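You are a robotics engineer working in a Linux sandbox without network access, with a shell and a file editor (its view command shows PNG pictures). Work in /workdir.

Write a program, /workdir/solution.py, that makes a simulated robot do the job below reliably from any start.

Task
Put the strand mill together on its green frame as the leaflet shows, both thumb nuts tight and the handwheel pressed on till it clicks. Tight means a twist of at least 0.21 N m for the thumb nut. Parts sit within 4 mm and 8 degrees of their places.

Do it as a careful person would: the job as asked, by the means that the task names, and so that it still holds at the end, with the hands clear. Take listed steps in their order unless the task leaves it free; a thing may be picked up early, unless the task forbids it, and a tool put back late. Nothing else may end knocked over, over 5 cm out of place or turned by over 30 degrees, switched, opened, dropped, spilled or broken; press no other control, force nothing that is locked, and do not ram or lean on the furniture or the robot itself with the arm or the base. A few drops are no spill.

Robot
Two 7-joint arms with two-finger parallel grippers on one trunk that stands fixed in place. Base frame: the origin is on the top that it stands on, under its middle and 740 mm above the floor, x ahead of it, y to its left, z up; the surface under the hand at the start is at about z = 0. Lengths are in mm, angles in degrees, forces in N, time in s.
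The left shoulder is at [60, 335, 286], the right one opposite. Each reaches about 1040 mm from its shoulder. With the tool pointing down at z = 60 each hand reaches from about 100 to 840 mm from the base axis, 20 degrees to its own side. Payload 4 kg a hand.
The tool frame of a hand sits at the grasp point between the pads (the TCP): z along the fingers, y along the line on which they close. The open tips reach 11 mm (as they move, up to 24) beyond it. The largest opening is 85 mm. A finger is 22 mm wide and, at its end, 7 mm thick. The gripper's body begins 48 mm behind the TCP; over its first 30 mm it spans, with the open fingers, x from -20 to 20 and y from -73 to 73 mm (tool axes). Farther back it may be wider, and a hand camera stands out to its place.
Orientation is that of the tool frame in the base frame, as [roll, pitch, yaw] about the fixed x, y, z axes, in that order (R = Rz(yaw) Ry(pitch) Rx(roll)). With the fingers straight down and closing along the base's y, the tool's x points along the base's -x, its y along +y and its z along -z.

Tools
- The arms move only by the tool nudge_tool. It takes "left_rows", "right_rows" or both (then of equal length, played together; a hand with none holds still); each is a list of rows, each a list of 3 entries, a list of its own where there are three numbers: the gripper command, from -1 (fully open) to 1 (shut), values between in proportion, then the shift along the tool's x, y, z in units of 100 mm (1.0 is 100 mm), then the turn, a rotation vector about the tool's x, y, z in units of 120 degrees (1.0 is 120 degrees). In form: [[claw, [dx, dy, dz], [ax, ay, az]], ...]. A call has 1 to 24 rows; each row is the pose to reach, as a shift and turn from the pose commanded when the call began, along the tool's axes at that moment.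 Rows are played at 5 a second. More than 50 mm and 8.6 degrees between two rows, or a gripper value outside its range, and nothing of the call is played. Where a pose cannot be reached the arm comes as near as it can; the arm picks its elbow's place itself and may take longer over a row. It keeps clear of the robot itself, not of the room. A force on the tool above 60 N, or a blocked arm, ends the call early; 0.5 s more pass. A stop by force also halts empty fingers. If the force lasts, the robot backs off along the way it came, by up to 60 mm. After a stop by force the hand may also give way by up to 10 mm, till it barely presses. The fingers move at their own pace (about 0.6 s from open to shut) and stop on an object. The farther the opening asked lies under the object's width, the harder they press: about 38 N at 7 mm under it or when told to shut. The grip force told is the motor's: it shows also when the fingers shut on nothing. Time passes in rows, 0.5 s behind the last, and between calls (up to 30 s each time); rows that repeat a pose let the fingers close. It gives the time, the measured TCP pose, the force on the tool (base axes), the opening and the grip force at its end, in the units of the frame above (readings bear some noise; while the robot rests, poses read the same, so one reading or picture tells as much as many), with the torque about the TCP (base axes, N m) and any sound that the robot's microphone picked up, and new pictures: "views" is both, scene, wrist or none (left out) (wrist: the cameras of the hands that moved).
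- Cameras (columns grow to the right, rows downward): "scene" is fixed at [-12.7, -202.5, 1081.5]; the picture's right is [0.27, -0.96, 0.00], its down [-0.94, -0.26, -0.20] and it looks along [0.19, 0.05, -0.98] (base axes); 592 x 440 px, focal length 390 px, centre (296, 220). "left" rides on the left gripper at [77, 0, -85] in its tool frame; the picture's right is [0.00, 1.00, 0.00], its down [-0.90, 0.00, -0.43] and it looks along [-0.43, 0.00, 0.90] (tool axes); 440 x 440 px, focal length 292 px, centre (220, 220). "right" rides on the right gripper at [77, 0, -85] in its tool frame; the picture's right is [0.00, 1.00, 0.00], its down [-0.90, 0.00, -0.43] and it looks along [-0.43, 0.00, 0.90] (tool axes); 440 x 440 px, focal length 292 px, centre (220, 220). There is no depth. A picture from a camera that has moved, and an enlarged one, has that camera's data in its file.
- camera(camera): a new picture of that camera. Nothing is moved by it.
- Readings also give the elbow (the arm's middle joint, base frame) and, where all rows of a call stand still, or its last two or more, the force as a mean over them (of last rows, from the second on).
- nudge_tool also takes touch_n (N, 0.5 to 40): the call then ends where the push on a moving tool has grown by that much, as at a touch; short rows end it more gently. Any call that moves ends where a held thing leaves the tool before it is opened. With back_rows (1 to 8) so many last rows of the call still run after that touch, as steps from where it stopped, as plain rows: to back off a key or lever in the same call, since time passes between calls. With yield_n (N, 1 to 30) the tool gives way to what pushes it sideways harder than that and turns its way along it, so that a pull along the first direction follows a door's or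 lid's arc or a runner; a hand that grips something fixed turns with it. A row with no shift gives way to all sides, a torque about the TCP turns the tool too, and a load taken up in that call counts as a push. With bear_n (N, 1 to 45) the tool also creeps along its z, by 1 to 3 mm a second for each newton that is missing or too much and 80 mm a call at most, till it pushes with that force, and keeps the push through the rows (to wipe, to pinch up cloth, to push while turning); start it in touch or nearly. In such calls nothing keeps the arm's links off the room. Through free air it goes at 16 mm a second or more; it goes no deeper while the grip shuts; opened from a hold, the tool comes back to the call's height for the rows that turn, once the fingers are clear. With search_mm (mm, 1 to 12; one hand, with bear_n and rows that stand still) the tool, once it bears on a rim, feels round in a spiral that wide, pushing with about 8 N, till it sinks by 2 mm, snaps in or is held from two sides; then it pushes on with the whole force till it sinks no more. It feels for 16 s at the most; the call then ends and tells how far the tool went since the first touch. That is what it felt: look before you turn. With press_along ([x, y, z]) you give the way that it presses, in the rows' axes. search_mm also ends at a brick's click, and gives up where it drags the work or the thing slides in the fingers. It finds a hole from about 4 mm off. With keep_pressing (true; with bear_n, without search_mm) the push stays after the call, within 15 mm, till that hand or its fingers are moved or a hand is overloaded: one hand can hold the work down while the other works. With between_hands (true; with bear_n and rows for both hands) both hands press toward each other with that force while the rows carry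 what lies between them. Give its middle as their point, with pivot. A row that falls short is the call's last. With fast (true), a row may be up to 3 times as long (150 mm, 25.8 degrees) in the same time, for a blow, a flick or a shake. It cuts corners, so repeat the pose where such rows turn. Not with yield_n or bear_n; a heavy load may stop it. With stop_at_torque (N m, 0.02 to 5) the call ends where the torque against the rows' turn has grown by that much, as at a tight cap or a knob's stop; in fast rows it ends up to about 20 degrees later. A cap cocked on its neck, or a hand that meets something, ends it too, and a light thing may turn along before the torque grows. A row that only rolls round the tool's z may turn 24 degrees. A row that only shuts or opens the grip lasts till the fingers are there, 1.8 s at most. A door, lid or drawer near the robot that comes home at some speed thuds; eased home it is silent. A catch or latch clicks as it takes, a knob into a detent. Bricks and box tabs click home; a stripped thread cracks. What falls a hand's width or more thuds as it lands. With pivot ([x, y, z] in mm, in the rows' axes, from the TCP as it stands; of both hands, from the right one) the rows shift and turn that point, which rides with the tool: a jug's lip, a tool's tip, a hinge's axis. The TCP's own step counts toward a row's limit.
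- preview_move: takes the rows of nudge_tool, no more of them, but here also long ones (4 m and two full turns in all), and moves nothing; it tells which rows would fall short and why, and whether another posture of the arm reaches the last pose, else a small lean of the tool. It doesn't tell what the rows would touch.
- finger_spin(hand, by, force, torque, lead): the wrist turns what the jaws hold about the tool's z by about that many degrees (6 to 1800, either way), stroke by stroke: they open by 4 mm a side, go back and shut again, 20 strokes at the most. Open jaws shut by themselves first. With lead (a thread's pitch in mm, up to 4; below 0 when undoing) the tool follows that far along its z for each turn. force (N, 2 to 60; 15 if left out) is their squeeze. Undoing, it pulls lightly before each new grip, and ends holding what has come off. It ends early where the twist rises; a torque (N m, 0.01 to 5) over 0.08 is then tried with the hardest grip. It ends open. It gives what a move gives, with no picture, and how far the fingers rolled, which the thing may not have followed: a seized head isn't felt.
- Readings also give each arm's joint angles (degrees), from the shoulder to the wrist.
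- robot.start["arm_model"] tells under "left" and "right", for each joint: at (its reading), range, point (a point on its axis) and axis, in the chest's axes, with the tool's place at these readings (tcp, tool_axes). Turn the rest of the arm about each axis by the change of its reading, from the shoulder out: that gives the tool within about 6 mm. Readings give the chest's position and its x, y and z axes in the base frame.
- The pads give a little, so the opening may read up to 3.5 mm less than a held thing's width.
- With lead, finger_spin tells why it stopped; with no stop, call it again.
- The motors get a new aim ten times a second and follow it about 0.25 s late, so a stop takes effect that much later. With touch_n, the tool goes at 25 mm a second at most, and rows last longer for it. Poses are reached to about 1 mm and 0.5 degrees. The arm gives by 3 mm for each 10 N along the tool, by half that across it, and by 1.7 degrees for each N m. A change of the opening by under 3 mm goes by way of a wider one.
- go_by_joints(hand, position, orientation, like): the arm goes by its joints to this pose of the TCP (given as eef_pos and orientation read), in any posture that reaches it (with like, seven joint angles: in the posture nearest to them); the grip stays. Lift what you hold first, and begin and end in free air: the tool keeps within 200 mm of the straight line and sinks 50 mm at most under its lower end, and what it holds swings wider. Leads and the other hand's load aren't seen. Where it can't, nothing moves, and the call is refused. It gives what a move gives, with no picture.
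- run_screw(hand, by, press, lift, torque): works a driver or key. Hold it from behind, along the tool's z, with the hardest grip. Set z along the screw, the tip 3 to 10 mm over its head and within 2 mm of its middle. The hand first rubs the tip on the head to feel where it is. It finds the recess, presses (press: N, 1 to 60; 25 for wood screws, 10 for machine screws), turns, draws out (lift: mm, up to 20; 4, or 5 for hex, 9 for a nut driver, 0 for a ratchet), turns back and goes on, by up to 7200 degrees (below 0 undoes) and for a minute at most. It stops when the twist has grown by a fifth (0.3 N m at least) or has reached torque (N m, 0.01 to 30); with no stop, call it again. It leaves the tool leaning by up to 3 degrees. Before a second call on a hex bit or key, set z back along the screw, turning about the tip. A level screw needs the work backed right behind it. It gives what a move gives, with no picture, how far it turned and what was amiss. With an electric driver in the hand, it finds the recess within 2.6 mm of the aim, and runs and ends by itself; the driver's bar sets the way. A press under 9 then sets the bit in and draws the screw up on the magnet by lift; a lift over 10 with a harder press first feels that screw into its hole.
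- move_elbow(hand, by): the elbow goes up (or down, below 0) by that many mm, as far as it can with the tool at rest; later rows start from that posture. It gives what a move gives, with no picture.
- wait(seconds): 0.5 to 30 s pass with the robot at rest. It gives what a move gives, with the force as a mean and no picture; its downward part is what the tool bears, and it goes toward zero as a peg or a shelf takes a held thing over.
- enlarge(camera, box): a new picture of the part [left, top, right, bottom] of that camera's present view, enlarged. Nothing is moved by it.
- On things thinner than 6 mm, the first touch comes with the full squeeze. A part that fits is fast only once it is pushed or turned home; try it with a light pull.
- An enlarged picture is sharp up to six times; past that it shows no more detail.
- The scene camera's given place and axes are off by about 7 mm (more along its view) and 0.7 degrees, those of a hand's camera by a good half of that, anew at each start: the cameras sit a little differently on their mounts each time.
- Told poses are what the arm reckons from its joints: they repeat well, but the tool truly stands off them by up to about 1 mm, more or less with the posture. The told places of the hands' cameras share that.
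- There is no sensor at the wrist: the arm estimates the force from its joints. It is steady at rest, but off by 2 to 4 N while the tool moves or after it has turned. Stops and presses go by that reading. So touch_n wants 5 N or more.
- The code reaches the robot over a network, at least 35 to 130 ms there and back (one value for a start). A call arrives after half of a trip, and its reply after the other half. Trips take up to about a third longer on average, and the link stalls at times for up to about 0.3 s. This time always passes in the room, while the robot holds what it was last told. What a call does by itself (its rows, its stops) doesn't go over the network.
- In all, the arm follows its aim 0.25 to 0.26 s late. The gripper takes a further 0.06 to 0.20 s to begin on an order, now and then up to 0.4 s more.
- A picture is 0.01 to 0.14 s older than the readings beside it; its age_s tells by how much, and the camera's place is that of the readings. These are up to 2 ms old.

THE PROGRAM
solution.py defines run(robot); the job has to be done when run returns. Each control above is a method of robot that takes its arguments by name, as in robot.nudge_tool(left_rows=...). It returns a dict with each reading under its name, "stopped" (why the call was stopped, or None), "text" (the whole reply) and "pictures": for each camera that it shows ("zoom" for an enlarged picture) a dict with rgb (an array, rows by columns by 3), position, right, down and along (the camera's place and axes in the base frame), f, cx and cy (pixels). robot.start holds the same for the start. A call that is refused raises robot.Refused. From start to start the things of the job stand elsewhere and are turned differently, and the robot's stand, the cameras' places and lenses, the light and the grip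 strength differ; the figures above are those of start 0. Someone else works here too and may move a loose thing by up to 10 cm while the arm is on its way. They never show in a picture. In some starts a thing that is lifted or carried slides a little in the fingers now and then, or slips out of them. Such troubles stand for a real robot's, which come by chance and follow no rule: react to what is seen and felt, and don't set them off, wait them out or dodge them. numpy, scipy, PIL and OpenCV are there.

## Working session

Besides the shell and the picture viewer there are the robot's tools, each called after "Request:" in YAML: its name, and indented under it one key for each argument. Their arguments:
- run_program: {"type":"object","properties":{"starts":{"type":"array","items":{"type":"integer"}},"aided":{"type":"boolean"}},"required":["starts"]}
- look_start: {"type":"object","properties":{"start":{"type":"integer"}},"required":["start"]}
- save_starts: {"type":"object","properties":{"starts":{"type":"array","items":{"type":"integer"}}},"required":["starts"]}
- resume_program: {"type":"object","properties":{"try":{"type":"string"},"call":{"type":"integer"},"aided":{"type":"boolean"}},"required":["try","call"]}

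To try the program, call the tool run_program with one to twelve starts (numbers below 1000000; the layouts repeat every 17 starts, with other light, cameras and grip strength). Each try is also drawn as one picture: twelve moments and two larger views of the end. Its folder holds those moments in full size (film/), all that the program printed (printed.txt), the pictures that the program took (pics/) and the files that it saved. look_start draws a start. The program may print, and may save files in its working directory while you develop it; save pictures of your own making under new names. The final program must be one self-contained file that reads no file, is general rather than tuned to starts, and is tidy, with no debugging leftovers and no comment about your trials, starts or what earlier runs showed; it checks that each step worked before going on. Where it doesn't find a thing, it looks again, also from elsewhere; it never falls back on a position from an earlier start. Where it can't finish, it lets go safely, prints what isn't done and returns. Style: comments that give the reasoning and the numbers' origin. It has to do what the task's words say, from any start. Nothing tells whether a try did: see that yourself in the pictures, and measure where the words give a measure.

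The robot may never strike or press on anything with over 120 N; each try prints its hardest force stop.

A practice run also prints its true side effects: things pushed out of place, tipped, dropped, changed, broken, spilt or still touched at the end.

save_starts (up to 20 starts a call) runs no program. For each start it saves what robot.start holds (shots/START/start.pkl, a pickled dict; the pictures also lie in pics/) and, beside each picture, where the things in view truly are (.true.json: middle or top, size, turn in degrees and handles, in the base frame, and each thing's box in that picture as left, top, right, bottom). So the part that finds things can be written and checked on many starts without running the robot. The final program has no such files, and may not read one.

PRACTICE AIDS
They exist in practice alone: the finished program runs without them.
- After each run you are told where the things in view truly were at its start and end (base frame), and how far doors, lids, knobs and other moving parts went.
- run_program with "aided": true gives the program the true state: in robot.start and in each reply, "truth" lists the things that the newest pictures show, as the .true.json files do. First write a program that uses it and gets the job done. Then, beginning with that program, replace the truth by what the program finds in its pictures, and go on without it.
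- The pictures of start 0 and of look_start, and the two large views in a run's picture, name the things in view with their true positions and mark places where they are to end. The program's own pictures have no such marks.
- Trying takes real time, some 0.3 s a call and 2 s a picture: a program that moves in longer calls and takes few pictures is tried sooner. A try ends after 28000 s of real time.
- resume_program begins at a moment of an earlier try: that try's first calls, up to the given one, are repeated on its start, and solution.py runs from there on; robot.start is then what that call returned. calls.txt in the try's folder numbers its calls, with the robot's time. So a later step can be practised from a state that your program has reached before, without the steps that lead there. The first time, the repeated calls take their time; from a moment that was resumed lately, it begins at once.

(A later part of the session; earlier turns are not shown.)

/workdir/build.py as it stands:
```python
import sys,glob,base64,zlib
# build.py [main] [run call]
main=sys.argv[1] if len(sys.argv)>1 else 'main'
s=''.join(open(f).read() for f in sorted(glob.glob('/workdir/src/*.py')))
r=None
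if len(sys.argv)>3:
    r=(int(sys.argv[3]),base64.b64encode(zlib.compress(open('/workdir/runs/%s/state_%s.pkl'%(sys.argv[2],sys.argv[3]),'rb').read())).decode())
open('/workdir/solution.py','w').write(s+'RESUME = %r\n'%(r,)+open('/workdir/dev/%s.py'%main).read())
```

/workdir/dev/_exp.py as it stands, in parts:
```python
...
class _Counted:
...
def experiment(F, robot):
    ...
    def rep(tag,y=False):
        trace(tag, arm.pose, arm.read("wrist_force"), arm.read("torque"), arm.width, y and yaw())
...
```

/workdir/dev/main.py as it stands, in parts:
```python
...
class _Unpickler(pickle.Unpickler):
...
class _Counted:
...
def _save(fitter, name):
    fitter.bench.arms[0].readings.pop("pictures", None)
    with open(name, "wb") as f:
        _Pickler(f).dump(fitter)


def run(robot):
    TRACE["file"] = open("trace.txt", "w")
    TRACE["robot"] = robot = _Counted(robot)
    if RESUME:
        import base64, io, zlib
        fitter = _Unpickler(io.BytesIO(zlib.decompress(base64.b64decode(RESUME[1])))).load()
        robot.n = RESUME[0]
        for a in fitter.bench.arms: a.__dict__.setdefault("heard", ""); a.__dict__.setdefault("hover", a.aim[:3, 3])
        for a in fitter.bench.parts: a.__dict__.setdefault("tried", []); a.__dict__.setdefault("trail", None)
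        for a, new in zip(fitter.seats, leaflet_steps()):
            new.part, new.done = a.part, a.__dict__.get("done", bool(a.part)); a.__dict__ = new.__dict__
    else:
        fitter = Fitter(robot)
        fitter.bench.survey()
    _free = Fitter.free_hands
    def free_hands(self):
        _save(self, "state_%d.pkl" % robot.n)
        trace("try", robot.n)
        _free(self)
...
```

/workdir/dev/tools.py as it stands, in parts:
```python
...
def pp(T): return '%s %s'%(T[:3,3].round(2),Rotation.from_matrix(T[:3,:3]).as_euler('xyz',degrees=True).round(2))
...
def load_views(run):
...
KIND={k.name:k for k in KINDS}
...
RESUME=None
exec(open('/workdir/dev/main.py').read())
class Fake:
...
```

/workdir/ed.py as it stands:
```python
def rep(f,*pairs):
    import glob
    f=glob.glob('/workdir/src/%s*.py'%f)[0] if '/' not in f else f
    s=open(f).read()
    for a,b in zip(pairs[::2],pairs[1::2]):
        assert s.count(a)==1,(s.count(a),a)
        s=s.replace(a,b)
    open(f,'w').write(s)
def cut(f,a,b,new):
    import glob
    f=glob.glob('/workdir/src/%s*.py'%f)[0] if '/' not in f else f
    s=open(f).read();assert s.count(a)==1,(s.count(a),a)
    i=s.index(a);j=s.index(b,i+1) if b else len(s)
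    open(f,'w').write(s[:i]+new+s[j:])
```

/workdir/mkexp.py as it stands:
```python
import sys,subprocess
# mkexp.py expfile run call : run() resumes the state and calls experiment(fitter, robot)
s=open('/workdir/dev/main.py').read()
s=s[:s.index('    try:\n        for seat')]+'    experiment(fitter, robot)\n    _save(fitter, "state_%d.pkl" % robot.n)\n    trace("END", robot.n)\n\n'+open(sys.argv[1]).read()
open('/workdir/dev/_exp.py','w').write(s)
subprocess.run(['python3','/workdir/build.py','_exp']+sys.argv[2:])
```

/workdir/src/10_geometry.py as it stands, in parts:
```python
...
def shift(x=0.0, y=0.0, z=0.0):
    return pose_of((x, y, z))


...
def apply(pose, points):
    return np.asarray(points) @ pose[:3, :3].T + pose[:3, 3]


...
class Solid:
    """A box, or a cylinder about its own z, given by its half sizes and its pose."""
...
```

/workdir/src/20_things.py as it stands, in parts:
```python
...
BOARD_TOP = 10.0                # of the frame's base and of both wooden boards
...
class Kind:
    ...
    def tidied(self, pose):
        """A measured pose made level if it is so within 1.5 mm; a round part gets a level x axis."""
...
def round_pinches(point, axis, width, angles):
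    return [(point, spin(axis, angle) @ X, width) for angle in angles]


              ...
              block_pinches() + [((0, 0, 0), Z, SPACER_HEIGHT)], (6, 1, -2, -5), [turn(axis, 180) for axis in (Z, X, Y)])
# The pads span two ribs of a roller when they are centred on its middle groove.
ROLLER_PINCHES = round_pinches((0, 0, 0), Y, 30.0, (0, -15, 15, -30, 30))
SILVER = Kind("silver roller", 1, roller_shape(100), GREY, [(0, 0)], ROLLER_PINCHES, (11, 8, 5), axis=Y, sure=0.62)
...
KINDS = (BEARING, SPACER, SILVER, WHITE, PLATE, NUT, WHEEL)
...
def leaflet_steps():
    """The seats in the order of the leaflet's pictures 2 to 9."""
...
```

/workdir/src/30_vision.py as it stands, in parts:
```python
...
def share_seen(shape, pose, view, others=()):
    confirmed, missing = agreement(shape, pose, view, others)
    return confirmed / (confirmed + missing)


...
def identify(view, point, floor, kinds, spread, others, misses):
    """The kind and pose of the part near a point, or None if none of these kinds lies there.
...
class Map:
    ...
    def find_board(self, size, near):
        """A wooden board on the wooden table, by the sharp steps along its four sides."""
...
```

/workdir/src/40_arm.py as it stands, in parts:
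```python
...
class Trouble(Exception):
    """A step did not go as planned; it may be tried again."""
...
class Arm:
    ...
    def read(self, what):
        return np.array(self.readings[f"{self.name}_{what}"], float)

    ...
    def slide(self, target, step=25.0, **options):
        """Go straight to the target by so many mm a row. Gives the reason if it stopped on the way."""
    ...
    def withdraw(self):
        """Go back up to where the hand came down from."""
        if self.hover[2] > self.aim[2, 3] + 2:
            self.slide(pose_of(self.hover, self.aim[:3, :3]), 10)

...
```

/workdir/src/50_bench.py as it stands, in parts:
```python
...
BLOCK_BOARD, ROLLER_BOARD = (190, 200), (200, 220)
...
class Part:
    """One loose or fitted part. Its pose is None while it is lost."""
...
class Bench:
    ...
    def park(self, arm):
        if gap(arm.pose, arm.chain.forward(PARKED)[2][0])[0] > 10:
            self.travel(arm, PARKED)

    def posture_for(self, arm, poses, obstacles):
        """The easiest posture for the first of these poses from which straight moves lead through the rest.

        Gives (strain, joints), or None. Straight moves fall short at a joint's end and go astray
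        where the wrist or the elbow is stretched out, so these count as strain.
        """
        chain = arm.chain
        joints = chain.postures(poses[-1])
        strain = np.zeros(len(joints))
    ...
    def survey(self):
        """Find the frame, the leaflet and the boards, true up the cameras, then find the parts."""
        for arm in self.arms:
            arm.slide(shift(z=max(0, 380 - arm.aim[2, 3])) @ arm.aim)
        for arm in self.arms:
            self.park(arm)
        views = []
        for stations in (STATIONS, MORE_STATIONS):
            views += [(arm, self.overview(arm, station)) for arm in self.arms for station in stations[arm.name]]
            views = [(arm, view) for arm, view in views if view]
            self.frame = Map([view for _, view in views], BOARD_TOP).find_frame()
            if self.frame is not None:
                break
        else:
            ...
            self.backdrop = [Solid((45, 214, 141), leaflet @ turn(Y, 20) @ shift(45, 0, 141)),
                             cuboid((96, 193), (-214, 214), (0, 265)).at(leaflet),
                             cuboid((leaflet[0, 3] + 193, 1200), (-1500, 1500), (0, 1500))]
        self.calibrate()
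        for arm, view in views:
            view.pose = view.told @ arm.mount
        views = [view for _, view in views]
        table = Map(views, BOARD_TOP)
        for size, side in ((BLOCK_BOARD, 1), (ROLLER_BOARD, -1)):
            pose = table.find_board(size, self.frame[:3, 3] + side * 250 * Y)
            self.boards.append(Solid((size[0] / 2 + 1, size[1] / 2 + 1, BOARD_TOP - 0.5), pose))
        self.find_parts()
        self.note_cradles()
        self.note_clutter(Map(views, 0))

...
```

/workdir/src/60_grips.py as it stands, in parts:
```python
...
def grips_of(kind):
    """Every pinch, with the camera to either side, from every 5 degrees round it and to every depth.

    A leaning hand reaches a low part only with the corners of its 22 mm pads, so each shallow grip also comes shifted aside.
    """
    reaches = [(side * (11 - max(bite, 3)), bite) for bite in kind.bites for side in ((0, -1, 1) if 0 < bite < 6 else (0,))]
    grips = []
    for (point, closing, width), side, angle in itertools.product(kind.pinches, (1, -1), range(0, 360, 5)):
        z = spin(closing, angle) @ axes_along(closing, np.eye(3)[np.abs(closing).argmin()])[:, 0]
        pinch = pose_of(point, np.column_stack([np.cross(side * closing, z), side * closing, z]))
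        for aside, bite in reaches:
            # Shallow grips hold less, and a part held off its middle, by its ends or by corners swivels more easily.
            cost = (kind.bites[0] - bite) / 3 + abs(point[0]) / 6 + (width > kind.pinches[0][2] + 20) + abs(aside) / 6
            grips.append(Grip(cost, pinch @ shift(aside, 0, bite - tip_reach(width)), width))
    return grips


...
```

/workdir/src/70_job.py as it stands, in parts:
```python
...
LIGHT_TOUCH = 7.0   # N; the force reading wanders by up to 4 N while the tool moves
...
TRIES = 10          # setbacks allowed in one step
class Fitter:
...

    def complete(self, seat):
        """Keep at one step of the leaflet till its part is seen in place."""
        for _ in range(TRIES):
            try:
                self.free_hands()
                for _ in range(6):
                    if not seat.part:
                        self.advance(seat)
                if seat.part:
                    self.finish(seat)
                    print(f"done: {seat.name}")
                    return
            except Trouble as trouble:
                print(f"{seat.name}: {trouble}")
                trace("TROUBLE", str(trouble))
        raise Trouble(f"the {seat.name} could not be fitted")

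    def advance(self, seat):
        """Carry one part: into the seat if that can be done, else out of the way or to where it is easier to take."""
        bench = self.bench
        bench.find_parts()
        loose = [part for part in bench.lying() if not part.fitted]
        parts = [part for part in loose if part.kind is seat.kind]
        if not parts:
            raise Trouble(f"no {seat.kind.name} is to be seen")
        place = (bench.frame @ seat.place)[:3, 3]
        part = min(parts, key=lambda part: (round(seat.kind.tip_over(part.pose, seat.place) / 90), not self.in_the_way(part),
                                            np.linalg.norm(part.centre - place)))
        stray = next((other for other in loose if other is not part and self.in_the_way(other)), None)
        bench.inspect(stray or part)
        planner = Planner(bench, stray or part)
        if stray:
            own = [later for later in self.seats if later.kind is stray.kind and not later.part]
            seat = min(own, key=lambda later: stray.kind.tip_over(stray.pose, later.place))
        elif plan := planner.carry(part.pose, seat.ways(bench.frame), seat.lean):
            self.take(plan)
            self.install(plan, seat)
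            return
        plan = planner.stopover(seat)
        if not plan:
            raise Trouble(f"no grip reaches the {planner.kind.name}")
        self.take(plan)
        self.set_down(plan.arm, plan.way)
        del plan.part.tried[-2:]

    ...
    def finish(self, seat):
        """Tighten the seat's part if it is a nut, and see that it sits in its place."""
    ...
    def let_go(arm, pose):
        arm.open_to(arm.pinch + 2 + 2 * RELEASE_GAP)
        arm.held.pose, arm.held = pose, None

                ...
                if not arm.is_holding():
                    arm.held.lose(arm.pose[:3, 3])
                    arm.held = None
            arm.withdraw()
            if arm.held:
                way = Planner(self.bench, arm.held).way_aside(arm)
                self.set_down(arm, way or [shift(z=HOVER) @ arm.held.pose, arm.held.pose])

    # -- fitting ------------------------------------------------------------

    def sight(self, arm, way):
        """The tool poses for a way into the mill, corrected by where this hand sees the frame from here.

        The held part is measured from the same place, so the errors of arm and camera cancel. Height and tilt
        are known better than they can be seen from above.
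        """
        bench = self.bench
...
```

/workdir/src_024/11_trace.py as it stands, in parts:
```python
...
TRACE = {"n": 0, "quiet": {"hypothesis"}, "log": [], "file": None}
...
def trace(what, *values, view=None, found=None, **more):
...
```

```bash
cd /workdir && python3 - <<'E'
from ed import *
rep('20','''# The pads span two ribs of a roller when they are centred on its middle groove.
ROLLER_PINCHES = round_pinches((0, 0, 0), Y, 30.0, (0, -15, 15, -30, 30))''','''# The pads span two ribs of a roller when they are centred on a groove.
ROLLER_PINCHES = [pinch for y in (0, -15, 15, -30, 30) for pinch in round_pinches((0, y, 0), Y, 30.0, (0, -15, 15, -30, 30))]''')
rep('60','''            cost = (kind.bites[0] - bite) / 3 + abs(point[0]) / 6 + (width > kind.pinches[0][2] + 20) + abs(aside) / 6
''','''            cost = ((kind.bites[0] - bite) / 3 + np.linalg.norm(np.subtract(point, best_point)) / 6
                    + (width > best_width + 20) + abs(aside) / 6)
''','''    grips = []
    for (point''','''    grips, (best_point, _, best_width) = [], kind.pinches[0]
    for (point''')
cut('70','    def complete(self, seat):','    def advance(','''    def persist(self, name, step, *arguments):
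        """Keep at a step, with the hands freed after each setback. Tells whether it went through."""
        for _ in range(TRIES):
            try:
                self.free_hands()
                step(*arguments)
            except Trouble as trouble:
                print(f"{name}: {trouble}")
                trace("TROUBLE", str(trouble))
            else:
                print(f"{name}: done")
                return True
        return False

    def complete(self, seat):
        """One step of the leaflet. It takes up to four carries, and more if other parts are in the way."""
        for _ in range(8):
            if seat.part:
                return self.finish(seat)
            self.advance(seat)
        raise Trouble(f"the {seat.kind.name} does not come to lie right")

''')
open('src/80_run.py','w').write('''def run(robot):
    fitter = Fitter(robot)
    if fitter.persist("looking round", fitter.bench.survey):
        for seat in fitter.seats:
            if not fitter.persist(seat.name, fitter.complete, seat):
                break       # each step rests on the one before
    if not fitter.persist("hands clear", fitter.bench.park_both):
        fitter.let_down()
    undone = [seat.name for seat in fitter.seats if not seat.done]
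    print(f"NOT DONE: {', '.join(undone)}" if undone else "The strand mill is together.")
''')
rep('70','''    # -- fitting ----''','''    def let_down(self):
        """The last resort for a hand that gets nowhere: lower its part straight down till it rests, and let go."""
        for arm in self.bench.arms:
            with contextlib.suppress(Trouble):
                if arm.held:
                    arm.slide(shift(z=-arm.aim[2, 3]) @ arm.aim, 4, touch_n=LIGHT_TOUCH)
                    self.let_go(arm, arm.pose @ arm.hold)
                arm.withdraw()

    # -- fitting ----''')
rep('50','''        for arm in self.arms:
            self.park(arm)
        views = []
''','''        self.park_both()
        views = []
''','''    def posture_for(self''','''    def park_both(self):
        for arm in self.arms:
            self.park(arm)

    def posture_for(self''',
'''        for size, side in ((BLOCK_BOARD, 1), (ROLLER_BOARD, -1)):
            pose = table.find_board(size, self.frame[:3, 3] + side * 250 * Y)
            self.boards.append(Solid((size[0] / 2 + 1, size[1] / 2 + 1, BOARD_TOP - 0.5), pose))
''','''        self.boards = [Solid((*np.divide(size, 2) + 1, BOARD_TOP - 0.5), table.find_board(size, self.frame[:3, 3] + aside * Y))
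                       for size, aside in ((BLOCK_BOARD, 250), (ROLLER_BOARD, -250))]
''')
cut('dev/main.py','def run(robot):',None,'''_real_run = run


def run(robot):
    TRACE["file"] = open("trace.txt", "w")
    TRACE["robot"] = robot = _Counted(robot)
    _init, _free, _persist, made = Fitter.__init__, Fitter.free_hands, Fitter.persist, []
    def init(self, robot):
        made.append(self)
        if not RESUME:
            return _init(self, robot)
        import base64, io, zlib
        self.__dict__ = _Unpickler(io.BytesIO(zlib.decompress(base64.b64decode(RESUME[1])))).load().__dict__
        robot.n = RESUME[0]
        for a in self.bench.parts:
            for k, v in Part(a.kind).__dict__.items(): a.__dict__.setdefault(k, v)
        for a, new in zip(self.seats, leaflet_steps()):
            new.part, new.done = a.part, a.done; a.__dict__ = new.__dict__
    def free_hands(self):
        _save(self, "state_%d.pkl" % robot.n)
        trace("try", robot.n)
        _free(self)
    def persist(self, name, step, *a):
        if a and a[0].done or RESUME and name == "looking round":
            return True
        if a: trace("STEP", name, robot.n, self.bench.arms[0].readings["clock"])
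        return _persist(self, name, step, *a)
    Fitter.__init__, Fitter.free_hands, Fitter.persist = init, free_hands, persist
    if "experiment" in globals():
        experiment(Fitter(robot), robot)
    else:
        _real_run(robot)
    _save(made[0], "state_%d.pkl" % robot.n)
    trace("END", robot.n, made[0].bench.arms[0].readings["clock"], len([seat for seat in made[0].seats if not seat.done]), "undone")
''')
open('mkexp.py','w').write('''import sys,subprocess
# mkexp.py expfile run call : run() resumes the state and calls experiment(fitter, robot)
open('/workdir/dev/_exp.py','w').write(open('/workdir/dev/main.py').read()+'\\n\\n'+open(sys.argv[1]).read())
subprocess.run(['python3','/workdir/build.py','_exp']+sys.argv[2:])
''')
E
cat > tmp/t2.py <<'E'
exec(open('/workdir/dev/tools.py').read())
print({k.name:len(k.odd_rests) for k in KINDS})
for run,ns in (('024_start7',range(27,45)),('024_start0',range(59,66))):
    V=load_views(run)
    for n in ns:
        d=V[n]
        if d['what']=='search': point,sides,kinds=d['values'][:3];kinds=[KIND[k] for k in kinds];floor=8;spread=max(20,max(sides)/3)
        elif d['what']=='inspect': kinds=[KIND[d['values'][0]]];point=apply(d['values'][1],kinds[0].middle);floor=apply(d['values'][1],kinds[0].skin)[:,2].min();spread=20
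        else: continue
        out=[]
        for m in (0,1,5):
            t=time.time();f=identify(d['view'],point,floor,kinds,spread,d['others'],m)
            out.append((pp(f[0].tidied(f[1]).round(3))+' %.2f'%share_seen(f[0].shape,f[1],d['view'],d['others']) if f and m==1 else str(bool(f)))+' %.1fs'%(time.time()-t))
        print(n,d['what'],point.round(),*out)
E
python3 tmp/t2.py | tr -s ' '
```

```text
{'brass bearing block': 81, 'black spacer block': 40, 'silver roller': 2, 'white roller': 2, 'top plate': 27, 'thumb nut': 3, 'handwheel': 179}
27 search [ 312. -172. 10.] False 0.4s False 0.6s False 0.6s
28 search [ 287. -144. 10.] False 0.4s False 0.6s False 0.6s
29 search [ 282. -112. 10.] True 0.4s [ 280.18 -110.63 3.99] [-180. 0. -179.2] 0.88 0.6s True 0.6s
30 search [ 226. -182. 10.] False 0.4s False 0.6s False 0.6s
31 search [ 277. -110. 10.] True 0.4s [ 279.59 -109.49 8.71] [180. 0. 97.07] 0.87 0.6s True 0.6s
32 inspect [ 279. -109. 14.] True 0.6s [ 280.99 -109.16 11.14] [ 180. 0. -178.28] 0.86 0.9s True 0.9s
33 inspect [ 279. -109. 14.] False 0.5s False 0.9s False 0.9s
34 inspect [ 280. -108. 15.] True 0.6s [ 281.31 -108.9 10.8 ] [-180. 0. -173.28] 0.87 0.9s True 0.9s
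35 inspect [ 280. -108. 15.] False 0.5s False 0.9s False 0.9s
36 search [ 310. -175. 10.] False 0.4s False 0.6s False 0.6s
37 search [ 281. -111. 10.] True 0.4s [ 280.28 -109.14 5.75] [180. 0. 38.18] 0.86 0.6s True 0.6s
38 search [ 277. -109. 10.] True 0.4s [ 279.79 -108.94 8.78] [180. 0. 141.01] 0.84 0.6s True 0.6s
39 search [308. -11. 10.] False 0.4s False 0.6s False 0.6s
40 search [ 282. -114. 10.] True 0.4s [ 280.56 -110.43 8.72] [-180. 0. -169.16] 0.94 0.6s True 0.6s
41 inspect [ 280. -112. 13.] True 0.5s [ 281.31 -109.18 10.99] [ 180. 0. -175.99] 0.85 0.9s True 0.8s
42 inspect [ 280. -112. 13.] True 0.5s [ 281.39 -108.63 8.78] [180. 0. -23.59] 0.85 0.8s True 0.8s
43 inspect [ 282. -109. 13.] True 0.5s [ 281.31 -109.25 11.23] [-180. 0. -177.08] 0.85 0.9s True 0.9s
44 inspect [ 282. -109. 13.] False 0.5s False 0.9s False 0.8s
59 search [305. -6. 10.] False 0.6s False 1.8s False 1.9s
60 search [184. 175. 10.] True 0.5s [185.02 176.63 21.44] [ 1.12 -14.76 39.16] 1.00 1.8s True 1.9s
61 inspect [185. 177. 21.] False 0.8s False 2.4s False 2.4s
62 inspect [185. 177. 21.] False 0.9s False 2.3s False 2.3s
63 search [303. -2. 10.] False 0.6s False 1.8s False 1.8s
64 search [184. 174. 10.] True 0.5s [185.49 175.97 20.99] [-179.06 -14.7 39.27] 1.00 1.8s True 1.8s
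65 inspect [185. 176. 21.] False 0.8s False 2.4s False 2.3s
```

```bash
cd /workdir && python3 build.py && python3 -c "import ast;ast.parse(open('solution.py').read())" && python3 -m pyflakes solution.py 2>/dev/null | head
```

```text
(no output)
```

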